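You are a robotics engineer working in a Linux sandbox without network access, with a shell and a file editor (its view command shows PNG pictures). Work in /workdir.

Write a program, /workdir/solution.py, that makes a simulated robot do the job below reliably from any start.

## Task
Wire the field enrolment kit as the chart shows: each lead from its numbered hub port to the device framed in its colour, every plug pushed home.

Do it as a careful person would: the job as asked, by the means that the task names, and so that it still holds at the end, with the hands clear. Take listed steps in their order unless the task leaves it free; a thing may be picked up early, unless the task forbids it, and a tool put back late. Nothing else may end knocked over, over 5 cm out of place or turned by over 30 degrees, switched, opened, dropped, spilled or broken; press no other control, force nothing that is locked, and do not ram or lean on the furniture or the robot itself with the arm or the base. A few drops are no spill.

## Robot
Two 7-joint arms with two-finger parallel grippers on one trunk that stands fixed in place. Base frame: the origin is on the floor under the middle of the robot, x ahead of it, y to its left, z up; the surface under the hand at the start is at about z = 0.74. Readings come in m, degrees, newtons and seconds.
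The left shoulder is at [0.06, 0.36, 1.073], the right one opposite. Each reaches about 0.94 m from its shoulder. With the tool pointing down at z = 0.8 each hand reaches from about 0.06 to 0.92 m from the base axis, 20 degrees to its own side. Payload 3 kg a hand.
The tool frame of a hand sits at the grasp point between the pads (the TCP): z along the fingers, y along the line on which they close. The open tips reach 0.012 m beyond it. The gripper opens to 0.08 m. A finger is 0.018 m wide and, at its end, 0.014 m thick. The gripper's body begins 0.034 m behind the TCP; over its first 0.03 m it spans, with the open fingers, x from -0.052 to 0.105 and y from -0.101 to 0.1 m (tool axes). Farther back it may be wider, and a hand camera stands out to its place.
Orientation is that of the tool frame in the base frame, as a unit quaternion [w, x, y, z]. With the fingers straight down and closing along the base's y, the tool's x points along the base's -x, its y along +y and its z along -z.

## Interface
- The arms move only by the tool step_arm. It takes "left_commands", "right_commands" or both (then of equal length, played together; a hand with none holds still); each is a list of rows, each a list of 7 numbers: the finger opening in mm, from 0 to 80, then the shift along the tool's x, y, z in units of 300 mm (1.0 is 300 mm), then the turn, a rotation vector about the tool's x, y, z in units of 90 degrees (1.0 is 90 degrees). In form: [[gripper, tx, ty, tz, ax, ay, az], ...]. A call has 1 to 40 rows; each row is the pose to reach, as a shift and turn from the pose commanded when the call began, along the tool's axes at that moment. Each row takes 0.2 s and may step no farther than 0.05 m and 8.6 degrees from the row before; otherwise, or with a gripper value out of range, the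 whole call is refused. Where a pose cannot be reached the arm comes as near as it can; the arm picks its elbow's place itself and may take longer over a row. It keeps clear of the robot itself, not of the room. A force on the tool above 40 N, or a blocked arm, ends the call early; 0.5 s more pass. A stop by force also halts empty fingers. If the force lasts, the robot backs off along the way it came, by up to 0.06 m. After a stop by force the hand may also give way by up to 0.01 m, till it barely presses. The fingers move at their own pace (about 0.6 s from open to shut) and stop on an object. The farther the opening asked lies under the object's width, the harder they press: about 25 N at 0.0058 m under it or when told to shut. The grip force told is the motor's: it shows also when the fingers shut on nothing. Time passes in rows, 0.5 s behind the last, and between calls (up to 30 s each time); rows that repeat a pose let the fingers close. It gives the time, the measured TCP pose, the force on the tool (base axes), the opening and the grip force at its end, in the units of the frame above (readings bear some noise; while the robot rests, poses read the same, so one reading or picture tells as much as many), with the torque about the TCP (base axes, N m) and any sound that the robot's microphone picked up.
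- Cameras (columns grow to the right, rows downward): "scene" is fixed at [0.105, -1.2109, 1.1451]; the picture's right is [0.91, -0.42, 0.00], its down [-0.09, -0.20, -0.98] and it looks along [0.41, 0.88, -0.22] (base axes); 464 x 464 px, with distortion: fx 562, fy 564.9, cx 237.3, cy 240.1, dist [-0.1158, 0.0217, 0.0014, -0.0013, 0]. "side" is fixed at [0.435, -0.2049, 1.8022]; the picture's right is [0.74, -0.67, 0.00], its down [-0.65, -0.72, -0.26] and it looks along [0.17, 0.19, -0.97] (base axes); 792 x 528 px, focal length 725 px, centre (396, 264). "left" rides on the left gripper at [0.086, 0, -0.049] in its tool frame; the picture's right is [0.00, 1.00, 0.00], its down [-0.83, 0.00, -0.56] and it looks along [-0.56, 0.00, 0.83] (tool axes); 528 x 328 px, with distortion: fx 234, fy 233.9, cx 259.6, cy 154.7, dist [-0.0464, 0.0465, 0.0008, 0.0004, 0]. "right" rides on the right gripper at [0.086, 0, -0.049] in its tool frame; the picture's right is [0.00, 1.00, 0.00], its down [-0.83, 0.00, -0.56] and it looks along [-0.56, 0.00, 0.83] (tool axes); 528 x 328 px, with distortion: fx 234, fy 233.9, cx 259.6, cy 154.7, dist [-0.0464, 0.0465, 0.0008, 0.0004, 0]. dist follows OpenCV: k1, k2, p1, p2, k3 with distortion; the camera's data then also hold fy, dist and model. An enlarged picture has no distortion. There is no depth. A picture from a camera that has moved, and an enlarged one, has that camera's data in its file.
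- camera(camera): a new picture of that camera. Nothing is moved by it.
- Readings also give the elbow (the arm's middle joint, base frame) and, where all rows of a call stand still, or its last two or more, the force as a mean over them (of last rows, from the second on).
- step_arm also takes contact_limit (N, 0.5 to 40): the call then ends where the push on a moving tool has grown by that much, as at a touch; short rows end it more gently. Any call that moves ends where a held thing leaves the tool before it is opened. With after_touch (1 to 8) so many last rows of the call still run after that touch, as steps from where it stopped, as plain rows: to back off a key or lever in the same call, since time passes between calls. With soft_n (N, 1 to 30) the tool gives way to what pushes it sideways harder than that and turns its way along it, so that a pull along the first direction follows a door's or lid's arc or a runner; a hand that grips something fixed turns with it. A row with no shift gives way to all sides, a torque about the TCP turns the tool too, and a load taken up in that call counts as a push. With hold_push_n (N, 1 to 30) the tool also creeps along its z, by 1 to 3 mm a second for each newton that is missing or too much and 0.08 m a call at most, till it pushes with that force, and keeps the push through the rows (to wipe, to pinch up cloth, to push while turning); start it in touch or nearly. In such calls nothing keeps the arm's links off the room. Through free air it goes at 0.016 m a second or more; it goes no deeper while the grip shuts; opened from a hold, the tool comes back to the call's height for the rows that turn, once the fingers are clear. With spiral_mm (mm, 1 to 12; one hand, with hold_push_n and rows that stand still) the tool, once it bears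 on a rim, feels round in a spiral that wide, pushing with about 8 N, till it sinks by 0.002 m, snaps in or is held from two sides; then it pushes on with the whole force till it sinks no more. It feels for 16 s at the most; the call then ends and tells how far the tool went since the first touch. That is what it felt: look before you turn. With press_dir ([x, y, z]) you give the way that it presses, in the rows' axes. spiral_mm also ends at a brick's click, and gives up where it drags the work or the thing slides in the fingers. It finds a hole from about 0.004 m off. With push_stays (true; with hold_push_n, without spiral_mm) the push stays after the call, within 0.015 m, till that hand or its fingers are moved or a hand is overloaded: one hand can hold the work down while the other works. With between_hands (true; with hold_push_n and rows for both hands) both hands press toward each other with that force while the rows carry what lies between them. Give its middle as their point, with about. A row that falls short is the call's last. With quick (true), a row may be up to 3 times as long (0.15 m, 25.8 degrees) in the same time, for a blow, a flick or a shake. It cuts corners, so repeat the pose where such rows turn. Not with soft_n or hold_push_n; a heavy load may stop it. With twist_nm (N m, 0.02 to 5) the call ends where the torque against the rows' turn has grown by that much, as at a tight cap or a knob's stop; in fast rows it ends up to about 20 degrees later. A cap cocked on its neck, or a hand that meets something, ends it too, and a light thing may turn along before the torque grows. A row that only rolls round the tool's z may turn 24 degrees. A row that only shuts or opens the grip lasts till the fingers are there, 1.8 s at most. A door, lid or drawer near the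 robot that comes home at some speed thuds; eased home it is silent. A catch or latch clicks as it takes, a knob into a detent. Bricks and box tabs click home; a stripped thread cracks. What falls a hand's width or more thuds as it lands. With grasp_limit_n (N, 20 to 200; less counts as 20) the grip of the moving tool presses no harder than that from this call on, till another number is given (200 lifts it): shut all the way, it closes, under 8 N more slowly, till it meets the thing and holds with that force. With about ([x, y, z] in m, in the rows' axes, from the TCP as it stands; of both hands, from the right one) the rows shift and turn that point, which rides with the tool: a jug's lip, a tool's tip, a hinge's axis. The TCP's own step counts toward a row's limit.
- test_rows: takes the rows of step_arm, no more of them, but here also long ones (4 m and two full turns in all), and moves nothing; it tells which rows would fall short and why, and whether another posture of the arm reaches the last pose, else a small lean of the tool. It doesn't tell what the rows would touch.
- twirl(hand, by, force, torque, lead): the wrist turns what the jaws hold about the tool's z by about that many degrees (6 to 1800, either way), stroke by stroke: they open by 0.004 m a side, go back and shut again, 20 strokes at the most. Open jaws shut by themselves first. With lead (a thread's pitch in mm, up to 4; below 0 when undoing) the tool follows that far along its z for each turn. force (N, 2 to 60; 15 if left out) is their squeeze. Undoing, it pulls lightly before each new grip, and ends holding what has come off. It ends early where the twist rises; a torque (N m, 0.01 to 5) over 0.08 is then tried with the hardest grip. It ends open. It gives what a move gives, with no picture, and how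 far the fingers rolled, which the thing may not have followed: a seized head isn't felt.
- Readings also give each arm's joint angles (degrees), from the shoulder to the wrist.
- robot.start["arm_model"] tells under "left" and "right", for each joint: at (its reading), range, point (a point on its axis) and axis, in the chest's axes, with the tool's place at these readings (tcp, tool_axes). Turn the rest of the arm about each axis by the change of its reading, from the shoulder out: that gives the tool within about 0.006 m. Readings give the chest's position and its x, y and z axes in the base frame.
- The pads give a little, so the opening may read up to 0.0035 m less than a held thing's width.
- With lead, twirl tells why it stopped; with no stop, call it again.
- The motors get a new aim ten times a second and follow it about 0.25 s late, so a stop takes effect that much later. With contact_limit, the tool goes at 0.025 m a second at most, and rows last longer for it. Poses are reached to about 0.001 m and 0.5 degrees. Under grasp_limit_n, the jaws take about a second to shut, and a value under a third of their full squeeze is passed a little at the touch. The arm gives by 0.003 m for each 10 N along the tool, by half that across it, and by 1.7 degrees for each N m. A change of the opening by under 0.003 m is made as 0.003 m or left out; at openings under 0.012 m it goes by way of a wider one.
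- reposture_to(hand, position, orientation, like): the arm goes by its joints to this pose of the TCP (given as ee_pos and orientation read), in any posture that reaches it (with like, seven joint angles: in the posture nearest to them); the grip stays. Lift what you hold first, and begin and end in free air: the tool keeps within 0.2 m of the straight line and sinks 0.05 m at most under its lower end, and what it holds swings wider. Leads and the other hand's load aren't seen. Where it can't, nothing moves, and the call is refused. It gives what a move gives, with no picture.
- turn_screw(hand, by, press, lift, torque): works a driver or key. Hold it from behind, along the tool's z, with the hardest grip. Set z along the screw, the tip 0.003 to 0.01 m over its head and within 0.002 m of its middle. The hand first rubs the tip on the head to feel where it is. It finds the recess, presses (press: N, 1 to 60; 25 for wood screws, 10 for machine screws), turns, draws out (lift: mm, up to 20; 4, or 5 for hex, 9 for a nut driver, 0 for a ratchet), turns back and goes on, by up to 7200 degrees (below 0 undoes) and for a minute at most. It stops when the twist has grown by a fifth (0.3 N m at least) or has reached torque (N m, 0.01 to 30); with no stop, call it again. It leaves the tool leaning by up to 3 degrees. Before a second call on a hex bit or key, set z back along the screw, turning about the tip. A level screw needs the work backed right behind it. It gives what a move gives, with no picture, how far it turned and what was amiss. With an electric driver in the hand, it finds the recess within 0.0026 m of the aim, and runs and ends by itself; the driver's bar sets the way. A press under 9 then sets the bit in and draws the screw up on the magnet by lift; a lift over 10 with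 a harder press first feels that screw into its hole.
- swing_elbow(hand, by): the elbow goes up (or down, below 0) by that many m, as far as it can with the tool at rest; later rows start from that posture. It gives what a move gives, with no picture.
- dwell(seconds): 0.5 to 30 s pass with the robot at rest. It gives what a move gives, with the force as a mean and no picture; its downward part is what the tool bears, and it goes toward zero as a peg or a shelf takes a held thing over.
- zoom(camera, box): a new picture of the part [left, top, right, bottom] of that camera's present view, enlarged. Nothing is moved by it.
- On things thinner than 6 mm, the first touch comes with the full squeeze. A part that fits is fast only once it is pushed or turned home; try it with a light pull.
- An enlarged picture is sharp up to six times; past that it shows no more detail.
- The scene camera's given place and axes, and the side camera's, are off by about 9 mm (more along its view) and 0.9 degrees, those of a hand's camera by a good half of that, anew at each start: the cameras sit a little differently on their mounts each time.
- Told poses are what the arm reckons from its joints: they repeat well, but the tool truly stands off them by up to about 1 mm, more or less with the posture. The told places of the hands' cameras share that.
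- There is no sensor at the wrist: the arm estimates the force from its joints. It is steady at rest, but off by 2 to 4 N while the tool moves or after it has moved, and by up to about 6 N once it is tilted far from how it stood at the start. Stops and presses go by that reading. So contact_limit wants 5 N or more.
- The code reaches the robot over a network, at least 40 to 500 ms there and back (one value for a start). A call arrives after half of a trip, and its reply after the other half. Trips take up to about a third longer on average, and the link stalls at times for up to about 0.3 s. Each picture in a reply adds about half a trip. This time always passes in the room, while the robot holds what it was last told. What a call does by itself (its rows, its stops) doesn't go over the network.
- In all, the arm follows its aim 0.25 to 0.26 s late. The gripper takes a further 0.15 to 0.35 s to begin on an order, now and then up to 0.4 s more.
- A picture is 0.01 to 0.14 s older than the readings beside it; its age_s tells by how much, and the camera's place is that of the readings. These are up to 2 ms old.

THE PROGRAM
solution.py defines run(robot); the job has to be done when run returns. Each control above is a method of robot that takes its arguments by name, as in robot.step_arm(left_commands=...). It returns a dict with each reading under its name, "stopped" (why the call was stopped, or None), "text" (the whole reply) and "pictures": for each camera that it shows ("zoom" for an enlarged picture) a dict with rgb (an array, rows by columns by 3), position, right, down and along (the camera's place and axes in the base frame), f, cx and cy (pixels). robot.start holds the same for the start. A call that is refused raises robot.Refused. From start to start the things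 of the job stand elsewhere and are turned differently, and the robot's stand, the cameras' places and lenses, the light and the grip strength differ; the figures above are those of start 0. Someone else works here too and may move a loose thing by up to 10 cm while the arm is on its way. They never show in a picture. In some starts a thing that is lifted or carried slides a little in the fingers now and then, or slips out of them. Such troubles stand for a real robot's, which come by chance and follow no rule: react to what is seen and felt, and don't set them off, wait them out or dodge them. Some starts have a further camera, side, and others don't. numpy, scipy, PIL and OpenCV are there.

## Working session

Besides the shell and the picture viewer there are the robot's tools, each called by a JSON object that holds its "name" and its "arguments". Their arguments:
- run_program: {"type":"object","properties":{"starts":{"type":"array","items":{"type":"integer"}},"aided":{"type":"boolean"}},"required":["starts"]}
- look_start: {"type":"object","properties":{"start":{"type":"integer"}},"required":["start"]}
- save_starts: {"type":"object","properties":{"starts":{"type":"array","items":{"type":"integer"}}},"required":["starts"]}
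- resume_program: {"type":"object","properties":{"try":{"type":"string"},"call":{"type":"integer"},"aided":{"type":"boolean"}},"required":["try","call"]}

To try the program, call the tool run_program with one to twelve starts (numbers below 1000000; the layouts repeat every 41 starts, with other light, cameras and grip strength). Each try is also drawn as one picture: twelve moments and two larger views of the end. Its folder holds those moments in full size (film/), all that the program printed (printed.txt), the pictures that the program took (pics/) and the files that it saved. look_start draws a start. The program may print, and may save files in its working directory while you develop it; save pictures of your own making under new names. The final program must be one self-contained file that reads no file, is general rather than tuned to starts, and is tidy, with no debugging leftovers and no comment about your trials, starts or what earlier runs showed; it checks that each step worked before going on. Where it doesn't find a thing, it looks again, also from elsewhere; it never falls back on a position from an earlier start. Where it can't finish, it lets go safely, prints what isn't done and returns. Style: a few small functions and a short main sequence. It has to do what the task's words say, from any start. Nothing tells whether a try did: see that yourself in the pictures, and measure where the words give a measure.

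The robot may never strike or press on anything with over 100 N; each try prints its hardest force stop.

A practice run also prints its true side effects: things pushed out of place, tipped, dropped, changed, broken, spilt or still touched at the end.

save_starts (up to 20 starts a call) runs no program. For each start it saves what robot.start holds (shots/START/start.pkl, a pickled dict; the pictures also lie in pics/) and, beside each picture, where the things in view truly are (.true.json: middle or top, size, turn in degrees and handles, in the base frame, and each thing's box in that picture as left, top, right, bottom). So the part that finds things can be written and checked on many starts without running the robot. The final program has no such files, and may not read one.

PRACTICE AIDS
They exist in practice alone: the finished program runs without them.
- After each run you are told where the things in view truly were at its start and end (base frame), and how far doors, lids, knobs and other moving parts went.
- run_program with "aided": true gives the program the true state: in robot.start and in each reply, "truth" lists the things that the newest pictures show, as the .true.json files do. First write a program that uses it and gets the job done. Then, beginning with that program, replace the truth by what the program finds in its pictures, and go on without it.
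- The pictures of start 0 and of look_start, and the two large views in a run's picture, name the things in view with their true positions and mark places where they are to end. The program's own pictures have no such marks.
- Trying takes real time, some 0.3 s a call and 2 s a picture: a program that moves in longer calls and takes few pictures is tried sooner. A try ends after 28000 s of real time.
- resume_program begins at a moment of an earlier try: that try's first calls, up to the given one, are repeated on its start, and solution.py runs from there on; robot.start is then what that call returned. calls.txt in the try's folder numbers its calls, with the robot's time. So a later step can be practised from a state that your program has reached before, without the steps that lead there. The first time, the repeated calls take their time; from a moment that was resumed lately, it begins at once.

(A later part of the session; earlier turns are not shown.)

View /workdir/runs/042_start40/film.png

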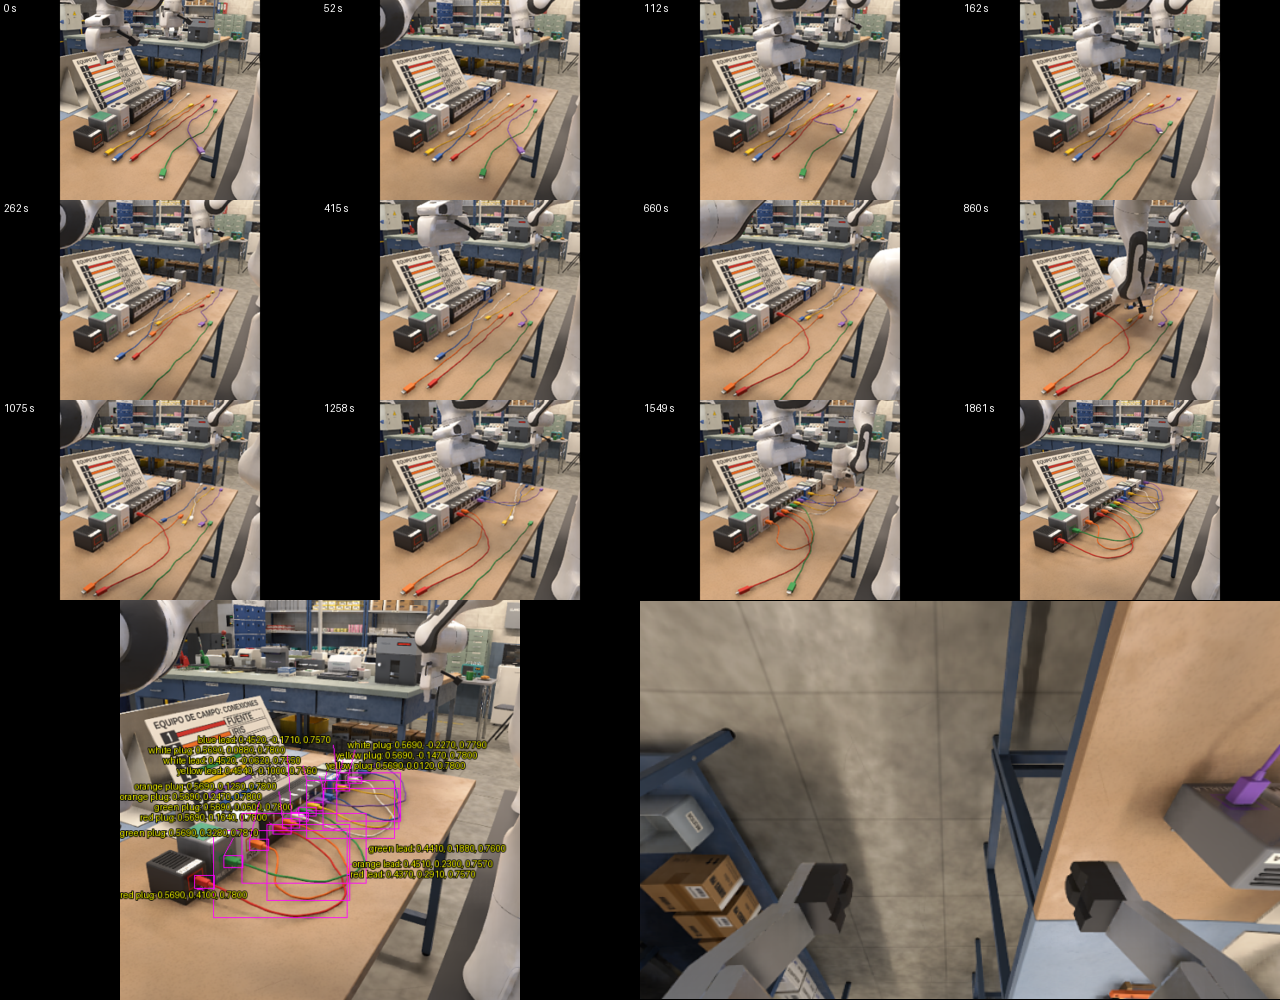

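```bash
cd /workdir && cat > fin.py <<'E'
import sys,glob
from PIL import Image, ImageDraw
runs=sorted(glob.glob('runs/%s_*'%sys.argv[1]))
for part in range(0,len(runs),4):
    W,H=560,348
    M=Image.new('RGB',(3*W,4*H))
    for i,r in enumerate(runs[part:part+4]):
        z=sorted(glob.glob(r+'/pics/*_zoom.png'),key=lambda p:int(p.split('/')[-1].split('_')[0]))[-3:]
        for j,p in enumerate(z):
            im=Image.open(p).convert('RGB').rotate(180).resize((W,H),Image.LANCZOS)
            ImageDraw.Draw(im).text((4,H-14),r.split('/')[-1]+' '+p.split('/')[-1],fill=(0,0,0))
            M.paste(im,(j*W,i*H))
    M.save('v/fin_%s_%d.png'%(sys.argv[1],part//4))
E
python3 fin.py 042; ls v | grep fin_
```

```text
fin_042_0.png
fin_042_1.png
fin_042_2.png
```

View /workdir/v/fin_042_0.png

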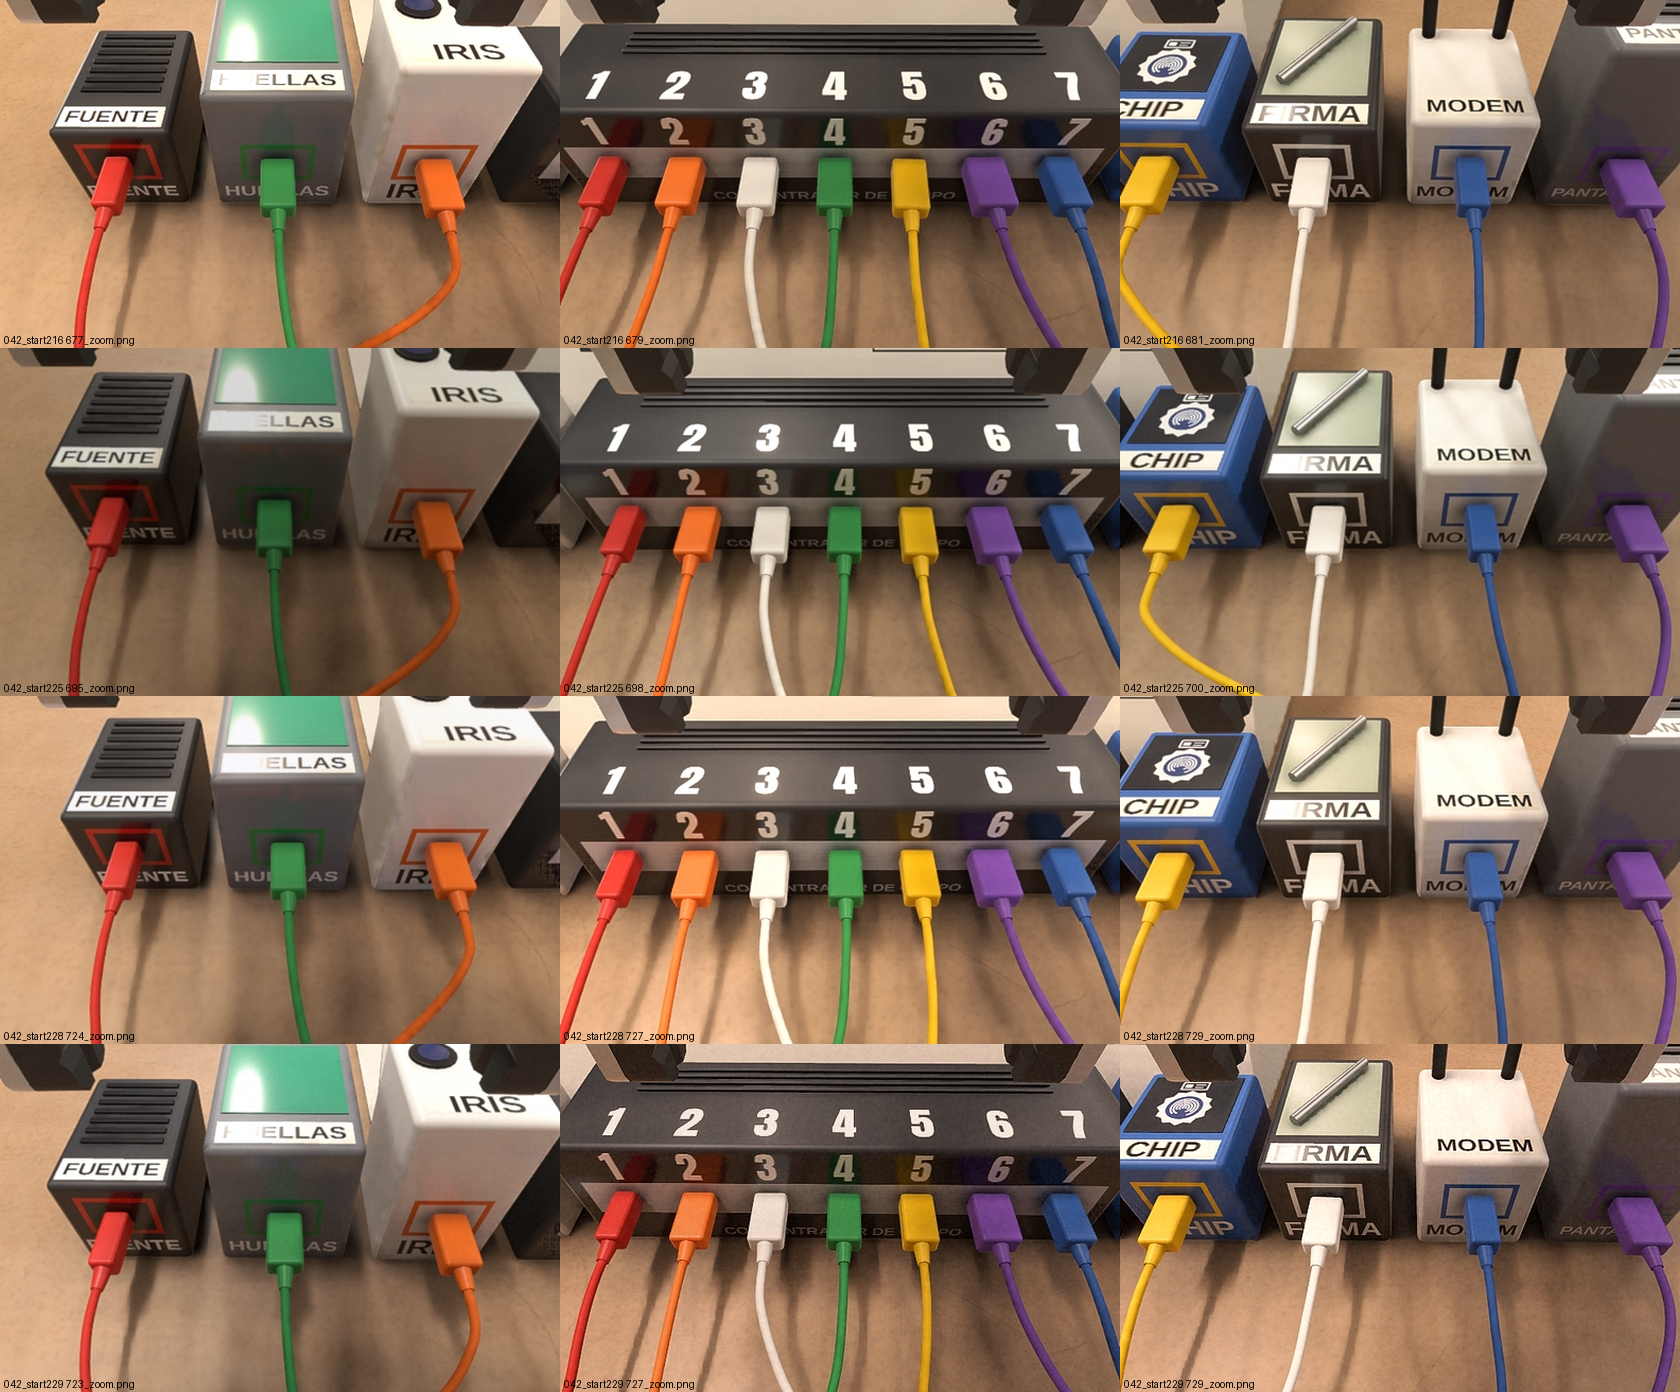

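View /workdir/v/fin_042_1.png

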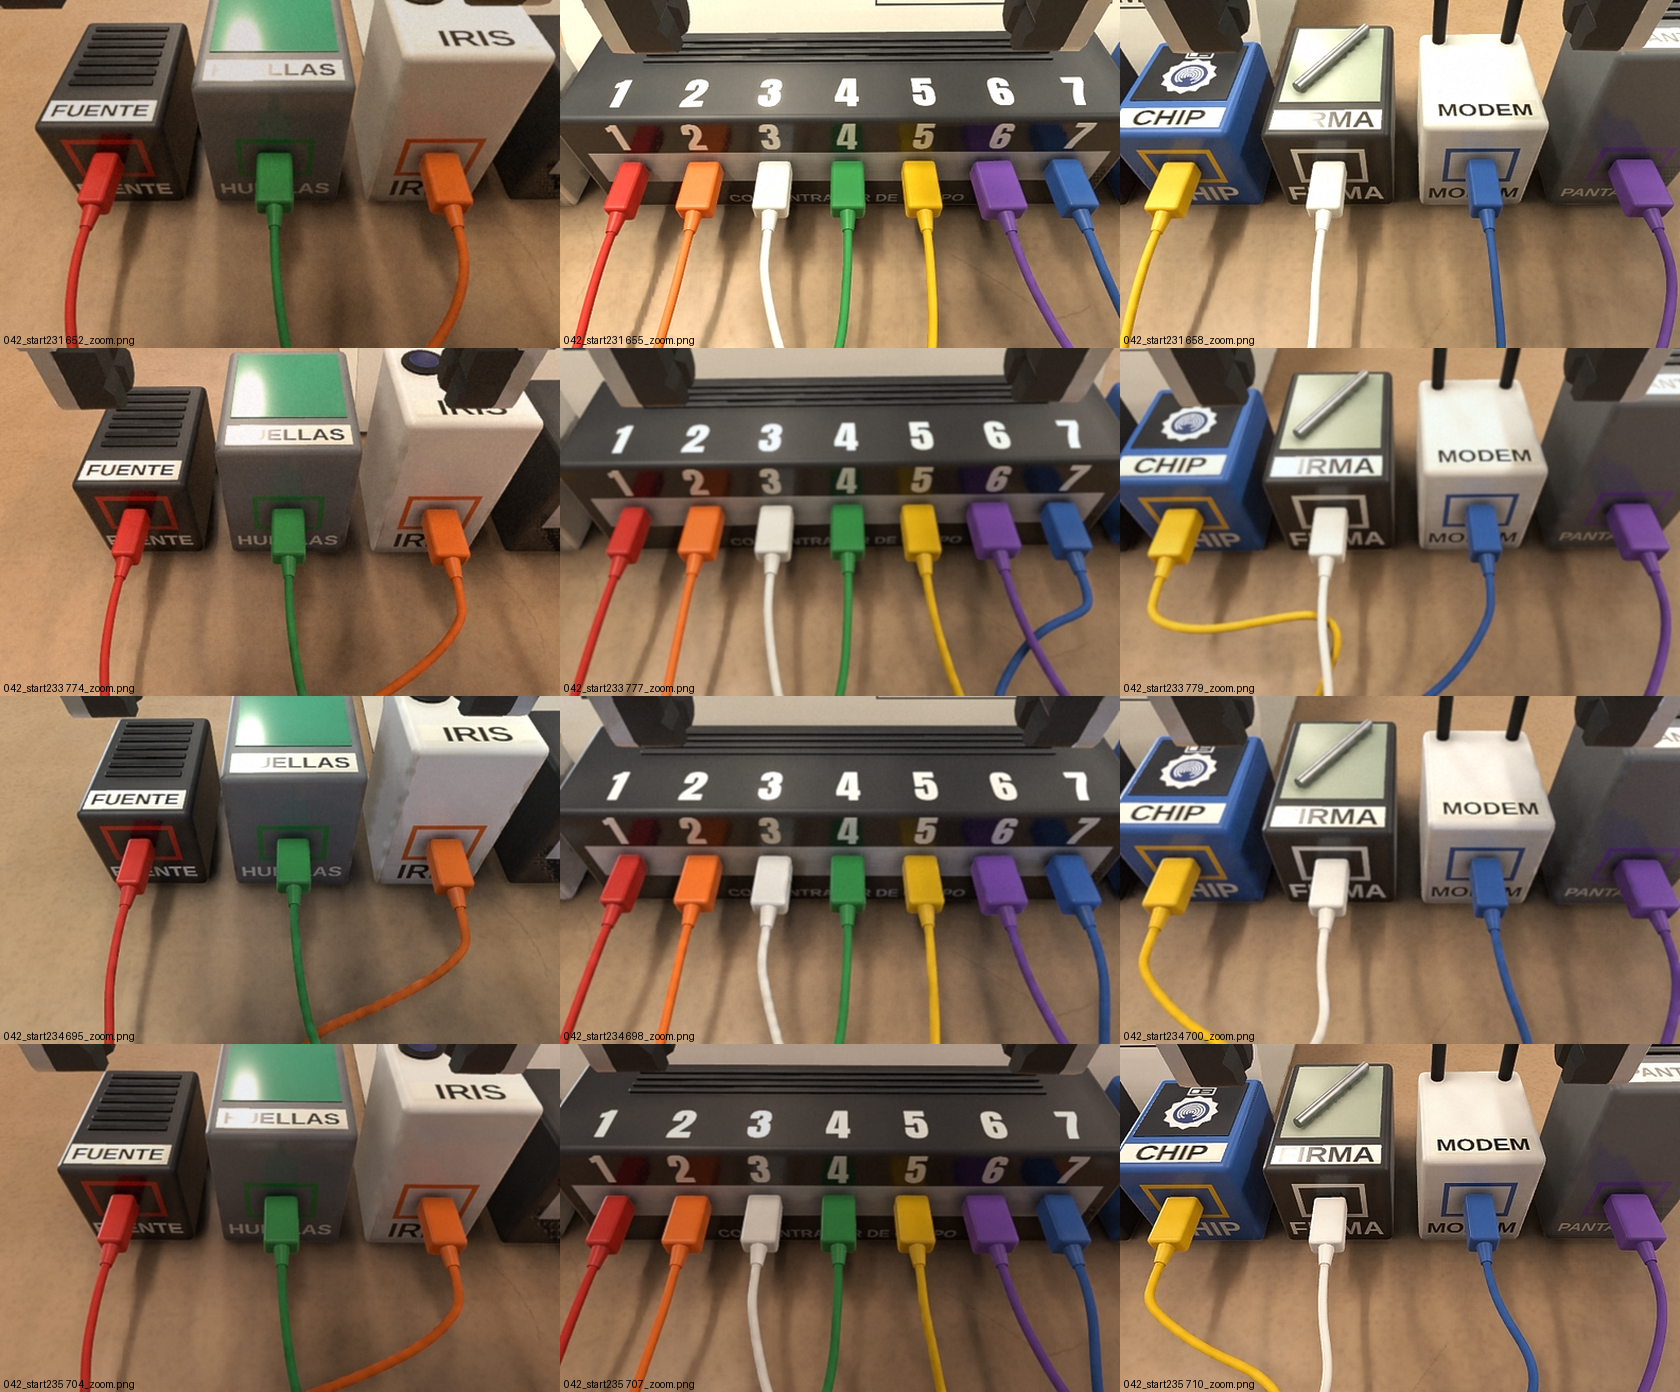

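View /workdir/v/fin_042_2.png

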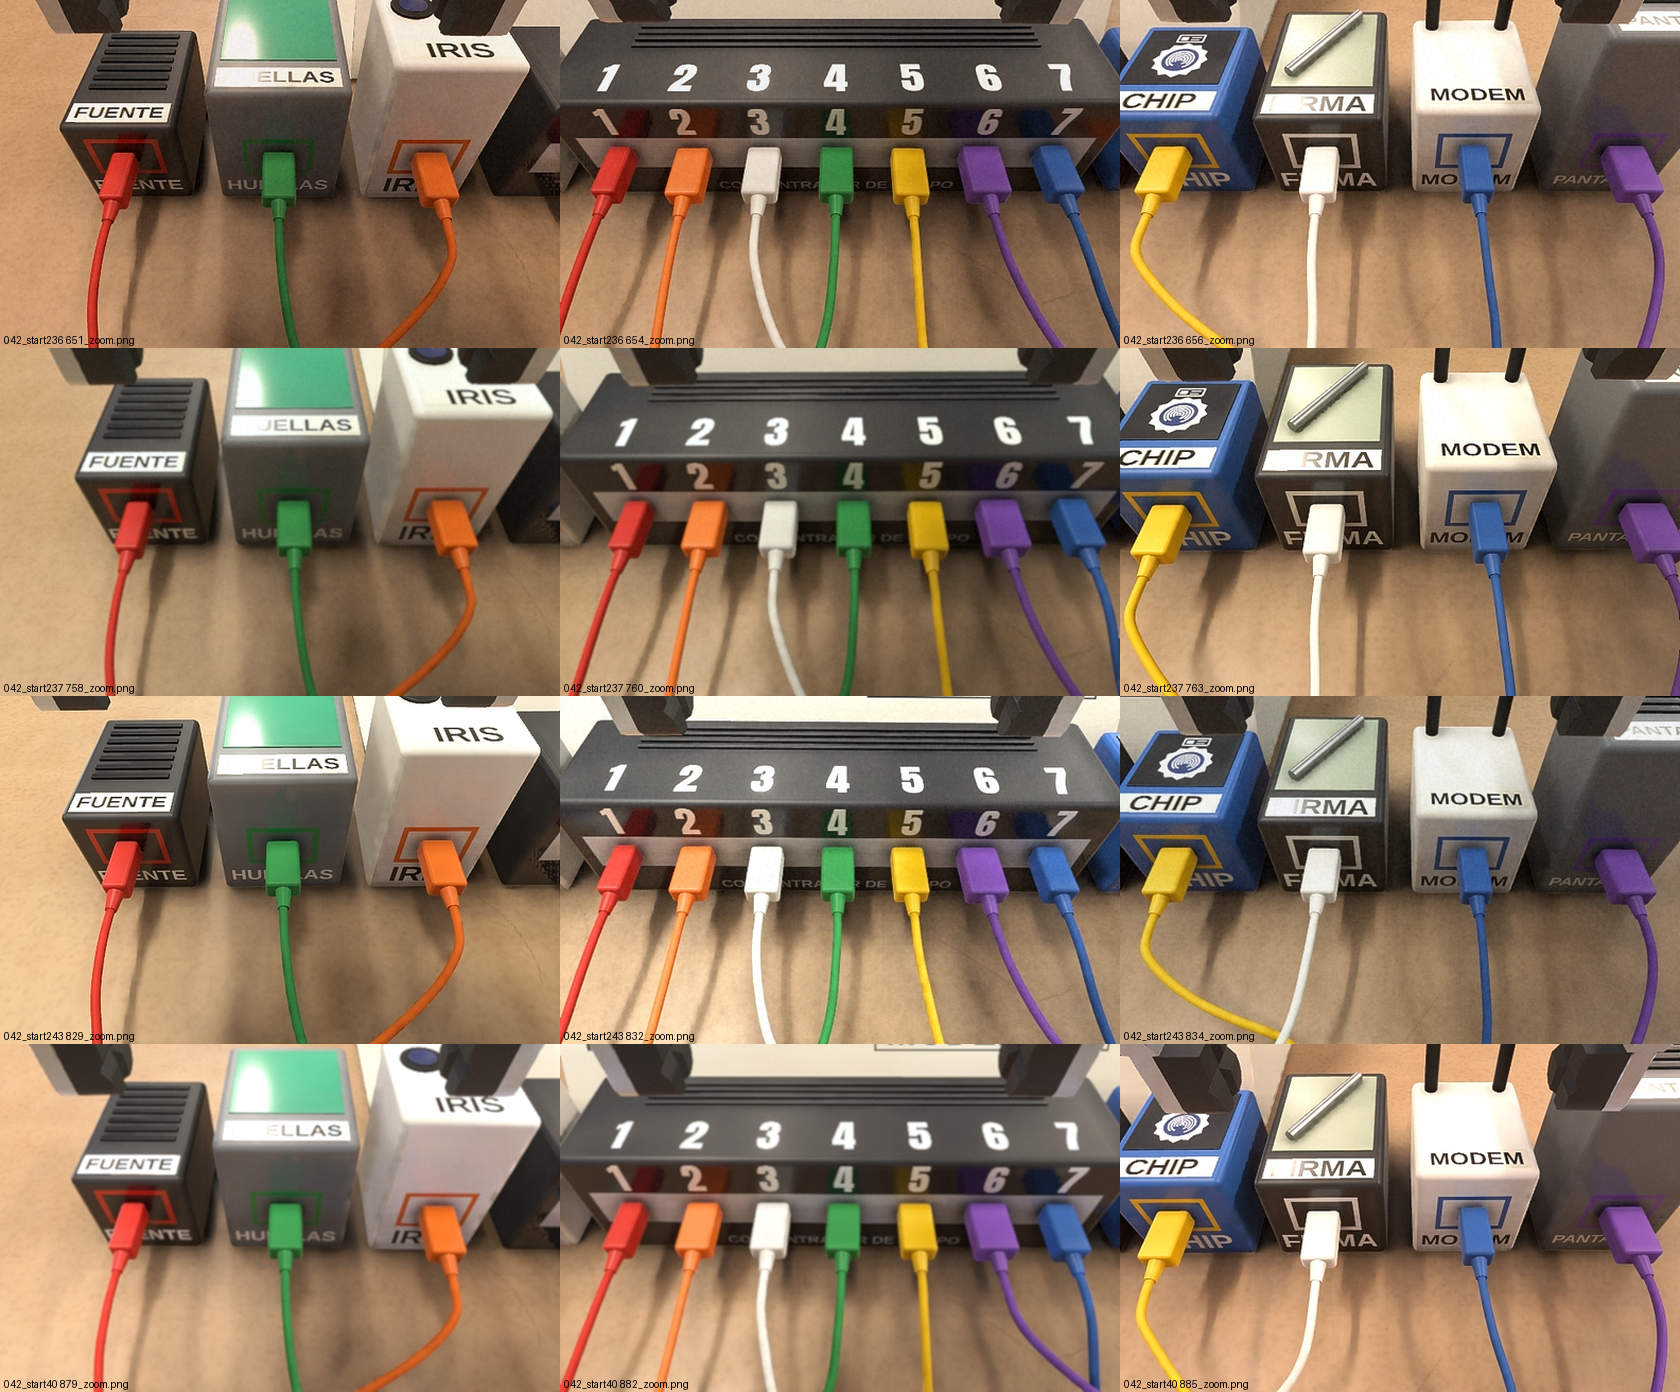

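{"name": "run_program", "arguments": {"starts": [410,411,412,413,414,415,417,422,425,427,429,432], "aided": false}}

```text
start 410: the program ran to its end; ended at 1463 s after 677 calls; force stops 1, the hardest at 45 N; side effects: none; picture: runs/043_start410/film.png
truly, at the start (base frame, m): red lead middle [0.596, -0.178, 0.743]; red plug middle [0.572, 0.092, 0.746], turned 15.0 degrees; red plug middle [0.608, -0.451, 0.746], turned -178.0 degrees; green lead middle [0.574, -0.03, 0.743]; green plug middle [0.613, 0.239, 0.745], turned -6.0 degrees; green plug middle [0.531, -0.299, 0.745], turned 178.0 degrees; orange lead middle [0.753, -0.018, 0.743]; orange plug middle [0.759, 0.254, 0.745], turned -2.0 degrees; orange plug middle [0.742, -0.29, 0.748], turned 175.0 degrees; yellow lead middle [0.694, -0.207, 0.743]; yellow plug middle [0.64, 0.059, 0.745], turned 9.0 degrees; yellow plug middle [0.739, -0.471, 0.745], turned 175.0 degrees; white lead middle [0.743, -0.09, 0.743]; white plug middle [0.735, 0.182, 0.745], turned 2.0 degrees; white plug middle [0.752, -0.362, 0.745], turned -179.0 degrees; blue lead middle [0.694, -0.1, 0.744]
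truly, at the end (base frame, m): red lead middle [0.637, 0.13, 0.758]; red plug middle [0.768, 0.26, 0.78], turned -89.0 degrees; red plug middle [0.769, 0.014, 0.779], turned -90.0 degrees; green lead middle [0.641, 0.039, 0.758]; green plug middle [0.769, 0.178, 0.78], turned -90.0 degrees; green plug middle [0.769, -0.1, 0.78], turned -90.0 degrees; orange lead middle [0.647, 0.072, 0.757]; orange plug middle [0.769, 0.097, 0.78], turned -90.0 degrees; orange plug middle [0.769, -0.024, 0.78], turned -90.0 degrees; yellow lead middle [0.632, -0.221, 0.756]; yellow plug middle [0.769, -0.138, 0.78], turned -90.0 degrees; yellow plug middle [0.768, -0.297, 0.779], turned -89.0 degrees; white lead middle [0.65, -0.224, 0.755]; white plug middle [0.769, -0.062, 0.78], turned -90.0 degrees; white plug middle [0.769, -0.377, 0.78], turned -90.0 degrees; blue lead middle [0.639, -0.348, 0.757]

start 411: the program ran to its end; ended at 1663 s after 814 calls; force stops 0; side effects: none; picture: runs/043_start411/film.png
truly, at the start (base frame, m): red lead middle [0.589, -0.122, 0.743]; red plug middle [0.561, 0.149, 0.746], turned 5.0 degrees; red plug middle [0.6, -0.393, 0.746], turned 179.0 degrees; green lead middle [0.468, 0.025, 0.743]; green plug middle [0.465, 0.297, 0.745], turned 1.0 degrees; green plug middle [0.471, -0.248, 0.745], turned -179.0 degrees; orange lead middle [0.62, -0.071, 0.743]; orange plug middle [0.617, 0.201, 0.745], turned 2.0 degrees; orange plug middle [0.631, -0.343, 0.745], turned -172.0 degrees; yellow lead middle [0.575, -0.014, 0.743]; yellow plug middle [0.568, 0.257, 0.745], turned 4.0 degrees; yellow plug middle [0.578, -0.284, 0.745], turned -168.0 degrees; white lead middle [0.667, -0.046, 0.743]; white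 plug middle [0.661, 0.22, 0.745], turned -18.0 degrees; white plug middle [0.665, -0.314, 0.745], turned 172.0 degrees; blue lead middle [0.665, 0.054, 0.744]
truly, at the end (base frame, m): red lead middle [0.587, 0.188, 0.757]; red plug middle [0.72, 0.31, 0.78], turned -90.0 degrees; red plug middle [0.719, 0.064, 0.78], turned -90.0 degrees; green lead middle [0.592, 0.087, 0.759]; green plug middle [0.719, 0.228, 0.779], turned -90.0 degrees; green plug middle [0.719, -0.05, 0.78], turned -90.0 degrees; orange lead middle [0.599, 0.133, 0.757]; orange plug middle [0.719, 0.147, 0.78], turned -90.0 degrees; orange plug middle [0.719, 0.026, 0.779], turned -90.0 degrees; yellow lead middle [0.58, -0.162, 0.758]; yellow plug middle [0.719, -0.088, 0.78], turned -90.0 degrees; yellow plug middle [0.719, -0.247, 0.78], turned -92.0 degrees; white lead middle [0.603, -0.171, 0.756]; white plug middle [0.719, -0.012, 0.779], turned -90.0 degrees; white plug middle [0.719, -0.327, 0.78], turned -90.0 degrees; blue lead middle [0.592, -0.283, 0.756]

start 412: the program ran to its end; ended at 1507 s after 679 calls; force stops 0; side effects: none; picture: runs/043_start412/film.png
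truly, at the start (base frame, m): red lead middle [0.546, 0.111, 0.743]; red plug middle [0.58, 0.38, 0.746], turned -9.0 degrees; red plug middle [0.501, -0.155, 0.746], turned 180.0 degrees; green lead middle [0.416, 0.006, 0.743]; green plug middle [0.429, 0.277, 0.745], turned -2.0 degrees; green plug middle [0.414, -0.266, 0.745], turned 178.0 degrees; orange lead middle [0.656, -0.097, 0.743]; orange plug middle [0.657, 0.175, 0.745], turned 0.0 degrees; orange plug middle [0.656, -0.37, 0.745], turned 180.0 degrees; yellow lead middle [0.512, 0.042, 0.743]; yellow plug middle [0.506, 0.313, 0.745], turned 4.0 degrees; yellow plug middle [0.532, -0.228, 0.745], turned -179.0 degrees; white lead middle [0.642, -0.014, 0.743]; white plug middle [0.644, 0.258, 0.745], turned -1.0 degrees; white plug middle [0.639, -0.287, 0.745], turned 179.0 degrees; blue lead middle [0.595, 0.0, 0.743]
truly, at the end (base frame, m): red lead middle [0.538, 0.238, 0.757]; red plug middle [0.67, 0.36, 0.78], turned -90.0 degrees; red plug middle [0.67, 0.114, 0.78], turned -90.0 degrees; green lead middle [0.541, 0.137, 0.759]; green plug middle [0.67, 0.278, 0.78], turned -90.0 degrees; green plug middle [0.669, 0.0, 0.78], turned -91.0 degrees; orange lead middle [0.548, 0.178, 0.757]; orange plug middle [0.669, 0.198, 0.78], turned -93.0 degrees; orange plug middle [0.669, 0.076, 0.78], turned -90.0 degrees; yellow lead middle [0.552, -0.149, 0.76]; yellow plug middle [0.669, -0.038, 0.78], turned -91.0 degrees; yellow plug middle [0.669, -0.197, 0.78], turned -89.0 degrees; white lead middle [0.554, -0.134, 0.755]; white plug middle [0.669, 0.037, 0.78], turned -89.0 degrees; white plug middle [0.668, -0.277, 0.78], turned -89.0 degrees; blue lead middle [0.552, -0.221, 0.757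]

start 413: the program ran to its end; ended at 1332 s after 627 calls; force stops 0; side effects: none; picture: runs/043_start413/film.png
truly, at the start (base frame, m): red lead middle [0.55, 0.051, 0.743]; red plug middle [0.549, 0.323, 0.746], turned -4.0 degrees; red plug middle [0.549, -0.221, 0.746], turned 180.0 degrees; green lead middle [0.461, 0.057, 0.743]; green plug middle [0.466, 0.33, 0.745], turned -1.0 degrees; green plug middle [0.457, -0.215, 0.745], turned 179.0 degrees; orange lead middle [0.638, -0.022, 0.743]; orange plug middle [0.623, 0.25, 0.745], turned 1.0 degrees; orange plug middle [0.662, -0.294, 0.745], turned -175.0 degrees; yellow lead middle [0.598, 0.078, 0.743]; yellow plug middle [0.611, 0.35, 0.745], turned -3.0 degrees; yellow plug middle [0.586, -0.194, 0.745], turned 177.0 degrees; white lead middle [0.672, 0.146, 0.743]; white plug middle [0.682, 0.418, 0.745], turned -2.0 degrees; white plug middle [0.663, -0.127, 0.745], turned 178.0 degrees; blue lead middle [0.72, 0.078, 0.743]
truly, at the end (base frame, m): red lead middle [0.588, 0.288, 0.758]; red plug middle [0.72, 0.41, 0.78], turned -90.0 degrees; red plug middle [0.72, 0.164, 0.78], turned -90.0 degrees; green lead middle [0.591, 0.189, 0.76]; green plug middle [0.719, 0.328, 0.78], turned -90.0 degrees; green plug middle [0.719, 0.051, 0.78], turned -93.0 degrees; orange lead middle [0.598, 0.225, 0.757]; orange plug middle [0.719, 0.247, 0.78], turned -90.0 degrees; orange plug middle [0.719, 0.126, 0.78], turned -90.0 degrees; yellow lead middle [0.604, -0.106, 0.758]; yellow plug middle [0.719, 0.012, 0.78], turned -90.0 degrees; yellow plug middle [0.719, -0.147, 0.78], turned -90.0 degrees; white lead middle [0.602, -0.077, 0.759]; white plug middle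 [0.719, 0.088, 0.78], turned -90.0 degrees; white plug middle [0.719, -0.227, 0.78], turned -90.0 degrees; blue lead middle [0.59, -0.198, 0.755]

start 414: the program ran to its end; ended at 1349 s after 579 calls; force stops 0; side effects: none; picture: runs/043_start414/film.png
truly, at the start (base frame, m): red lead middle [0.601, 0.11, 0.743]; red plug middle [0.598, 0.383, 0.746], turned 1.0 degrees; red plug middle [0.604, -0.163, 0.746], turned -179.0 degrees; green lead middle [0.504, -0.017, 0.743]; green plug middle [0.501, 0.256, 0.745], turned 1.0 degrees; green plug middle [0.507, -0.289, 0.745], turned -179.0 degrees; orange lead middle [0.67, 0.01, 0.743]; orange plug middle [0.669, 0.282, 0.745], turned 0.0 degrees; orange plug middle [0.67, -0.263, 0.745], turned -180.0 degrees; yellow lead middle [0.626, 0.025, 0.743]; yellow plug middle [0.626, 0.298, 0.745], turned 0.0 degrees; yellow plug middle [0.627, -0.247, 0.745], turned -180.0 degrees; white lead middle [0.766, -0.087, 0.743]; white plug middle [0.758, 0.186, 0.745], turned 2.0 degrees; white plug middle [0.774, -0.359, 0.745], turned -178.0 degrees; blue lead middle [0.691, -0.076, 0.743]
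truly, at the end (base frame, m): red lead middle [0.638, 0.238, 0.757]; red plug middle [0.77, 0.36, 0.78], turned -90.0 degrees; red plug middle [0.77, 0.114, 0.779], turned -90.0 degrees; green lead middle [0.642, 0.136, 0.759]; green plug middle [0.77, 0.278, 0.78], turned -89.0 degrees; green plug middle [0.769, -0.001, 0.78], turned -90.0 degrees; orange lead middle [0.646, 0.172, 0.757]; orange plug middle [0.77, 0.197, 0.78], turned -90.0 degrees; orange plug middle [0.769, 0.075, 0.779], turned -89.0 degrees; yellow lead middle [0.641, -0.148, 0.759]; yellow plug middle [0.769, -0.038, 0.779], turned -90.0 degrees; yellow plug middle [0.769, -0.198, 0.78], turned -89.0 degrees; white lead middle [0.652, -0.131, 0.758]; white plug middle [0.769, 0.038, 0.78], turned -90.0 degrees; white plug middle [0.769, -0.278, 0.78], turned -90.0 degrees; blue lead middle [0.638, -0.238, 0.756]

start 415: the program ran to its end; ended at 1503 s after 664 calls; force stops 0; side effects: none; picture: runs/043_start415/film.png
truly, at the start (base frame, m): red lead middle [0.577, 0.173, 0.743]; red plug middle [0.556, 0.445, 0.746], turned 4.0 degrees; red plug middle [0.598, -0.099, 0.746], turned -176.0 degrees; green lead middle [0.55, 0.018, 0.743]; green plug middle [0.538, 0.287, 0.745], turned -7.0 degrees; green plug middle [0.547, -0.252, 0.745], turned 179.0 degrees; orange lead middle [0.726, 0.022, 0.743]; orange plug middle [0.774, 0.289, 0.746], turned -5.0 degrees; orange plug middle [0.687, -0.244, 0.745], turned -175.0 degrees; yellow lead middle [0.639, 0.115, 0.743]; yellow plug middle [0.637, 0.388, 0.745], turned 0.0 degrees; yellow plug middle [0.641, -0.157, 0.745], turned -180.0 degrees; white lead middle [0.688, 0.102, 0.743]; white plug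 middle [0.679, 0.37, 0.745], turned 2.0 degrees; white plug middle [0.73, -0.162, 0.745], turned 180.0 degrees; blue lead middle [0.755, 0.173, 0.743]
truly, at the end (base frame, m): red lead middle [0.638, 0.339, 0.757]; red plug middle [0.77, 0.46, 0.78], turned -90.0 degrees; red plug middle [0.77, 0.214, 0.78], turned -90.0 degrees; green lead middle [0.642, 0.237, 0.759]; green plug middle [0.77, 0.378, 0.78], turned -90.0 degrees; green plug middle [0.769, 0.1, 0.78], turned -90.0 degrees; orange lead middle [0.65, 0.279, 0.757]; orange plug middle [0.769, 0.297, 0.78], turned -91.0 degrees; orange plug middle [0.769, 0.176, 0.78], turned -90.0 degrees; yellow lead middle [0.656, -0.055, 0.759]; yellow plug middle [0.769, 0.062, 0.779], turned -91.0 degrees; yellow plug middle [0.769, -0.097, 0.78], turned -89.0 degrees; white lead middle [0.652, -0.033, 0.758]; white plug middle [0.769, 0.137, 0.78], turned -88.0 degrees; white plug middle [0.769, -0.177, 0.78], turned -90.0 degrees; blue lead middle [0.639, -0.143, 0.755]

start 417: the program ran to its end; ended at 1598 s after 718 calls; force stops 0; side effects: none; picture: runs/043_start417/film.png
truly, at the start (base frame, m): red lead middle [0.534, 0.007, 0.743]; red plug middle [0.512, 0.279, 0.746], turned 5.0 degrees; red plug middle [0.556, -0.264, 0.746], turned -175.0 degrees; green lead middle [0.423, 0.185, 0.743]; green plug middle [0.457, 0.446, 0.745], turned 5.0 degrees; green plug middle [0.406, -0.067, 0.745], turned -152.0 degrees; orange lead middle [0.58, 0.112, 0.743]; orange plug middle [0.59, 0.384, 0.745], turned -2.0 degrees; orange plug middle [0.568, -0.16, 0.745], turned 178.0 degrees; yellow lead middle [0.609, 0.165, 0.748]; yellow plug middle [0.65, 0.429,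 0.745], turned 4.0 degrees; yellow plug middle [0.523, -0.091, 0.746], turned 164.0 degrees; white lead middle [0.616, 0.177, 0.743]; white plug middle [0.599, 0.448, 0.745], turned 3.0 degrees; white plug middle [0.635, -0.095, 0.745], turned -176.0 degrees; blue lead middle [0.653, 0.0, 0.743]
truly, at the end (base frame, m): red lead middle [0.54, 0.337, 0.758]; red plug middle [0.669, 0.46, 0.78], turned -90.0 degrees; red plug middle [0.67, 0.214, 0.78], turned -89.0 degrees; green lead middle [0.541, 0.244, 0.759]; green plug middle [0.669, 0.378, 0.78], turned -90.0 degrees; green plug middle [0.669, 0.1, 0.78], turned -91.0 degrees; orange lead middle [0.533, 0.23, 0.757]; orange plug middle [0.669, 0.297, 0.78], turned -90.0 degrees; orange plug middle [0.669, 0.176, 0.78], turned -90.0 degrees; yellow lead middle [0.56, -0.07, 0.762]; yellow plug middle [0.669, 0.062, 0.78], turned 90.0 degrees; yellow plug middle [0.669, -0.098, 0.78], turned 94.0 degrees; white lead middle [0.554, -0.032, 0.756]; white plug middle [0.669, 0.138, 0.78], turned -90.0 degrees; white plug middle [0.669, -0.177, 0.78], turned -90.0 degrees; blue lead middle [0.554, -0.153, 0.756]

start 422: the program ran to its end; ended at 1179 s after 519 calls; force stops 0; side effects: none; picture: runs/043_start422/film.png
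truly, at the start (base frame, m): red lead middle [0.579, 0.115, 0.743]; red plug middle [0.562, 0.387, 0.746], turned 3.0 degrees; red plug middle [0.595, -0.158, 0.746], turned -177.0 degrees; green lead middle [0.533, -0.071, 0.743]; green plug middle [0.498, 0.2, 0.745], turned 7.0 degrees; green plug middle [0.568, -0.341, 0.745], turned -173.0 degrees; orange lead middle [0.67, 0.081, 0.743]; orange plug middle [0.69, 0.352, 0.745], turned -14.0 degrees; orange plug middle [0.655, -0.191, 0.745], turned 176.0 degrees; yellow lead middle [0.612, 0.036, 0.743]; yellow plug middle [0.603, 0.309, 0.745], turned 2.0 degrees; yellow plug middle [0.62, -0.236, 0.745], turned -178.0 degrees; white lead middle [0.71, -0.089, 0.743]; white plug middle [0.716, 0.183, 0.745], turned -2.0 degrees; white plug middle [0.701, -0.361, 0.745], turned 174.0 degrees; blue lead middle [0.695, 0.0, 0.743]
truly, at the end (base frame, m): red lead middle [0.638, 0.237, 0.757]; red plug middle [0.77, 0.36, 0.78], turned -90.0 degrees; red plug middle [0.77, 0.114, 0.78], turned -90.0 degrees; green lead middle [0.642, 0.136, 0.759]; green plug middle [0.77, 0.278, 0.78], turned -90.0 degrees; green plug middle [0.769, 0.0, 0.78], turned -90.0 degrees; orange lead middle [0.648, 0.177, 0.758]; orange plug middle [0.769, 0.197, 0.78], turned -90.0 degrees; orange plug middle [0.769, 0.076, 0.78], turned -90.0 degrees; yellow lead middle [0.654, -0.151, 0.758]; yellow plug middle [0.769, -0.038, 0.78], turned -90.0 degrees; yellow plug middle [0.769, -0.198, 0.78], turned -90.0 degrees; white lead middle [0.653, -0.131, 0.756]; white plug middle [0.769, 0.038, 0.78], turned -90.0 degrees; white plug middle [0.768, -0.278, 0.78], turned -90.0 degrees; blue lead middle [0.642, -0.241, 0.756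]

start 425: the program ran to its end; ended at 1580 s after 663 calls; force stops 0; side effects: none; picture: runs/043_start425/film.png
truly, at the start (base frame, m): red lead middle [0.562, -0.052, 0.743]; red plug middle [0.603, 0.216, 0.746], turned -1.0 degrees; red plug middle [0.527, -0.321, 0.746], turned 173.0 degrees; green lead middle [0.385, 0.122, 0.743]; green plug middle [0.383, 0.394, 0.745], turned 0.0 degrees; green plug middle [0.387, -0.151, 0.745], turned -180.0 degrees; orange lead middle [0.531, 0.087, 0.743]; orange plug middle [0.541, 0.359, 0.745], turned -2.0 degrees; orange plug middle [0.52, -0.186, 0.745], turned 178.0 degrees; yellow lead middle [0.456, -0.052, 0.743]; yellow plug middle [0.466, 0.221, 0.745], turned -3.0 degrees; yellow plug middle [0.441, -0.323, 0.745], turned 169.0 degrees; white lead middle [0.599, 0.013, 0.743]; white plug middle [0.617, 0.284, 0.745], turned -3.0 degrees; white plug middle [0.579, -0.259, 0.746], turned 175.0 degrees; blue lead middle [0.565, -0.089, 0.745]
truly, at the end (base frame, m): red lead middle [0.489, 0.296, 0.757]; red plug middle [0.62, 0.41, 0.78], turned -90.0 degrees; red plug middle [0.62, 0.164, 0.78], turned -90.0 degrees; green lead middle [0.491, 0.188, 0.76]; green plug middle [0.62, 0.328, 0.78], turned -90.0 degrees; green plug middle [0.618, 0.05, 0.78], turned -91.0 degrees; orange lead middle [0.482, 0.196, 0.756]; orange plug middle [0.62, 0.247, 0.78], turned -90.0 degrees; orange plug middle [0.619, 0.125, 0.78], turned -90.0 degrees; yellow lead middle [0.481, -0.063, 0.756]; yellow plug middle [0.618, 0.012, 0.779], turned -91.0 degrees; yellow plug middle [0.619, -0.147, 0.779], turned -90.0 degrees; white lead middle [0.502, -0.077, 0.756]; white plug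 middle [0.619, 0.088, 0.78], turned -90.0 degrees; white plug middle [0.619, -0.227, 0.78], turned -90.0 degrees; blue lead middle [0.488, -0.182, 0.756]

start 427: the program ran to its end; ended at 1358 s after 646 calls; force stops 0; side effects: none; picture: runs/043_start427/film.png
truly, at the start (base frame, m): red lead middle [0.599, -0.05, 0.743]; red plug middle [0.599, 0.223, 0.746], turned 0.0 degrees; red plug middle [0.599, -0.323, 0.746], turned 180.0 degrees; green lead middle [0.525, 0.03, 0.743]; green plug middle [0.554, 0.301, 0.745], turned -6.0 degrees; green plug middle [0.497, -0.241, 0.745], turned 174.0 degrees; orange lead middle [0.69, -0.149, 0.743]; orange plug middle [0.671, 0.123, 0.745], turned 4.0 degrees; orange plug middle [0.71, -0.42, 0.745], turned 179.0 degrees; yellow lead middle [0.725, -0.147, 0.744]; yellow plug middle [0.761, 0.12, 0.745], turned -8.0 degrees; yellow plug middle [0.666, -0.409, 0.745], turned 177.0 degrees; white lead middle [0.735, -0.039, 0.743]; white plug middle [0.741, 0.233, 0.745], turned -2.0 degrees; white plug middle [0.736, -0.311, 0.745], turned 179.0 degrees; blue lead middle [0.697, -0.05, 0.744]
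truly, at the end (base frame, m): red lead middle [0.637, 0.187, 0.757]; red plug middle [0.77, 0.31, 0.78], turned -89.0 degrees; red plug middle [0.769, 0.064, 0.78], turned -90.0 degrees; green lead middle [0.642, 0.087, 0.759]; green plug middle [0.769, 0.228, 0.78], turned -90.0 degrees; green plug middle [0.769, -0.05, 0.779], turned -90.0 degrees; orange lead middle [0.647, 0.123, 0.757]; orange plug middle [0.769, 0.147, 0.78], turned -91.0 degrees; orange plug middle [0.769, 0.026, 0.78], turned -90.0 degrees; yellow lead middle [0.642, -0.191, 0.758]; yellow plug middle [0.769, -0.087, 0.78], turned -92.0 degrees; yellow plug middle [0.769, -0.248, 0.78], turned -89.0 degrees; white lead middle [0.654, -0.18, 0.756]; white plug middle [0.769, -0.012, 0.78], turned -90.0 degrees; white plug middle [0.769, -0.327, 0.78], turned -90.0 degrees; blue lead middle [0.646, -0.256, 0.756]

start 429: the program ran to its end; ended at 1623 s after 713 calls; force stops 0; side effects: none; picture: runs/043_start429/film.png
truly, at the start (base frame, m): red lead middle [0.382, 0.178, 0.743]; red plug middle [0.355, 0.448, 0.746], turned 4.0 degrees; red plug middle [0.393, -0.094, 0.746], turned -176.0 degrees; green lead middle [0.327, 0.13, 0.743]; green plug middle [0.322, 0.403, 0.745], turned 1.0 degrees; green plug middle [0.332, -0.142, 0.745], turned -179.0 degrees; orange lead middle [0.526, 0.211, 0.743]; orange plug middle [0.503, 0.482, 0.745], turned 5.0 degrees; orange plug middle [0.548, -0.061, 0.745], turned -173.0 degrees; yellow lead middle [0.43, 0.163, 0.743]; yellow plug middle [0.42, 0.435, 0.745], turned 2.0 degrees; yellow plug middle [0.439, -0.109, 0.745], turned -178.0 degrees; white lead middle [0.554, 0.104, 0.743]; white plug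 middle [0.535, 0.376, 0.745], turned 4.0 degrees; white plug middle [0.57, -0.168, 0.745], turned 180.0 degrees; blue lead middle [0.51, -0.004, 0.743]
truly, at the end (base frame, m): red lead middle [0.438, 0.339, 0.757]; red plug middle [0.57, 0.46, 0.78], turned -90.0 degrees; red plug middle [0.57, 0.214, 0.78], turned -90.0 degrees; green lead middle [0.442, 0.237, 0.759]; green plug middle [0.569, 0.378, 0.78], turned -90.0 degrees; green plug middle [0.569, 0.1, 0.78], turned -90.0 degrees; orange lead middle [0.451, 0.282, 0.757]; orange plug middle [0.569, 0.297, 0.78], turned -90.0 degrees; orange plug middle [0.569, 0.176, 0.78], turned -90.0 degrees; yellow lead middle [0.433, -0.02, 0.755]; yellow plug middle [0.569, 0.062, 0.78], turned -90.0 degrees; yellow plug middle [0.569, -0.097, 0.779], turned -90.0 degrees; white lead middle [0.459, -0.036, 0.76]; white plug middle [0.568, 0.138, 0.779], turned -91.0 degrees; white plug middle [0.569, -0.177, 0.781], turned -89.0 degrees; blue lead middle [0.443, -0.152, 0.755]

start 432: the program ran to its end; ended at 1324 s after 622 calls; force stops 0; side effects: none; picture: runs/043_start432/film.png
truly, at the start (base frame, m): red lead middle [0.67, -0.106, 0.745]; red plug middle [0.719, 0.161, 0.746], turned -9.0 degrees; red plug middle [0.622, -0.373, 0.746], turned 170.0 degrees; green lead middle [0.501, -0.088, 0.743]; green plug middle [0.561, 0.169, 0.746], turned -32.0 degrees; green plug middle [0.505, -0.359, 0.745], turned -179.0 degrees; orange lead middle [0.593, -0.101, 0.743]; orange plug middle [0.599, 0.171, 0.745], turned -1.0 degrees; orange plug middle [0.586, -0.374, 0.745], turned 179.0 degrees; yellow lead middle [0.573, 0.008, 0.743]; yellow plug middle [0.583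, 0.281, 0.745], turned -2.0 degrees; yellow plug middle [0.564, -0.264, 0.745], turned 178.0 degrees; white lead middle [0.688, -0.006, 0.744]; white plug middle [0.678, 0.265, 0.745], turned 2.0 degrees; white plug middle [0.702, -0.277, 0.745], turned -177.0 degrees; blue lead middle [0.666, 0.081, 0.744]
truly, at the end (base frame, m): red lead middle [0.591, 0.252, 0.759]; red plug middle [0.72, 0.36, 0.78], turned 140.0 degrees; red plug middle [0.718, 0.114, 0.78], turned 139.0 degrees; green lead middle [0.591, 0.137, 0.76]; green plug middle [0.72, 0.277, 0.78], turned -90.0 degrees; green plug middle [0.719, 0.0, 0.78], turned -90.0 degrees; orange lead middle [0.584, 0.147, 0.757]; orange plug middle [0.719, 0.197, 0.78], turned -91.0 degrees; orange plug middle [0.719, 0.076, 0.78], turned -90.0 degrees; yellow lead middle [0.581, -0.112, 0.757]; yellow plug middle [0.719, -0.038, 0.779], turned -91.0 degrees; yellow plug middle [0.719, -0.197, 0.78], turned -90.0 degrees; white lead middle [0.603, -0.133, 0.757]; white plug middle [0.719, 0.038, 0.78], turned -89.0 degrees; white plug middle [0.719, -0.277, 0.78], turned -90.0 degrees; blue lead middle [0.599, -0.234, 0.756]
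```

```bash
cd /workdir && for d in runs/043_*; do echo "$d: [$(cat $d/printed.txt)]"; done; python3 fin.py 043
```

```text
runs/043_start410: []
runs/043_start411: []
runs/043_start412: []
runs/043_start413: []
runs/043_start414: []
runs/043_start415: []
runs/043_start417: []
runs/043_start422: []
runs/043_start425: []
runs/043_start427: []
runs/043_start429: []
runs/043_start432: []
```

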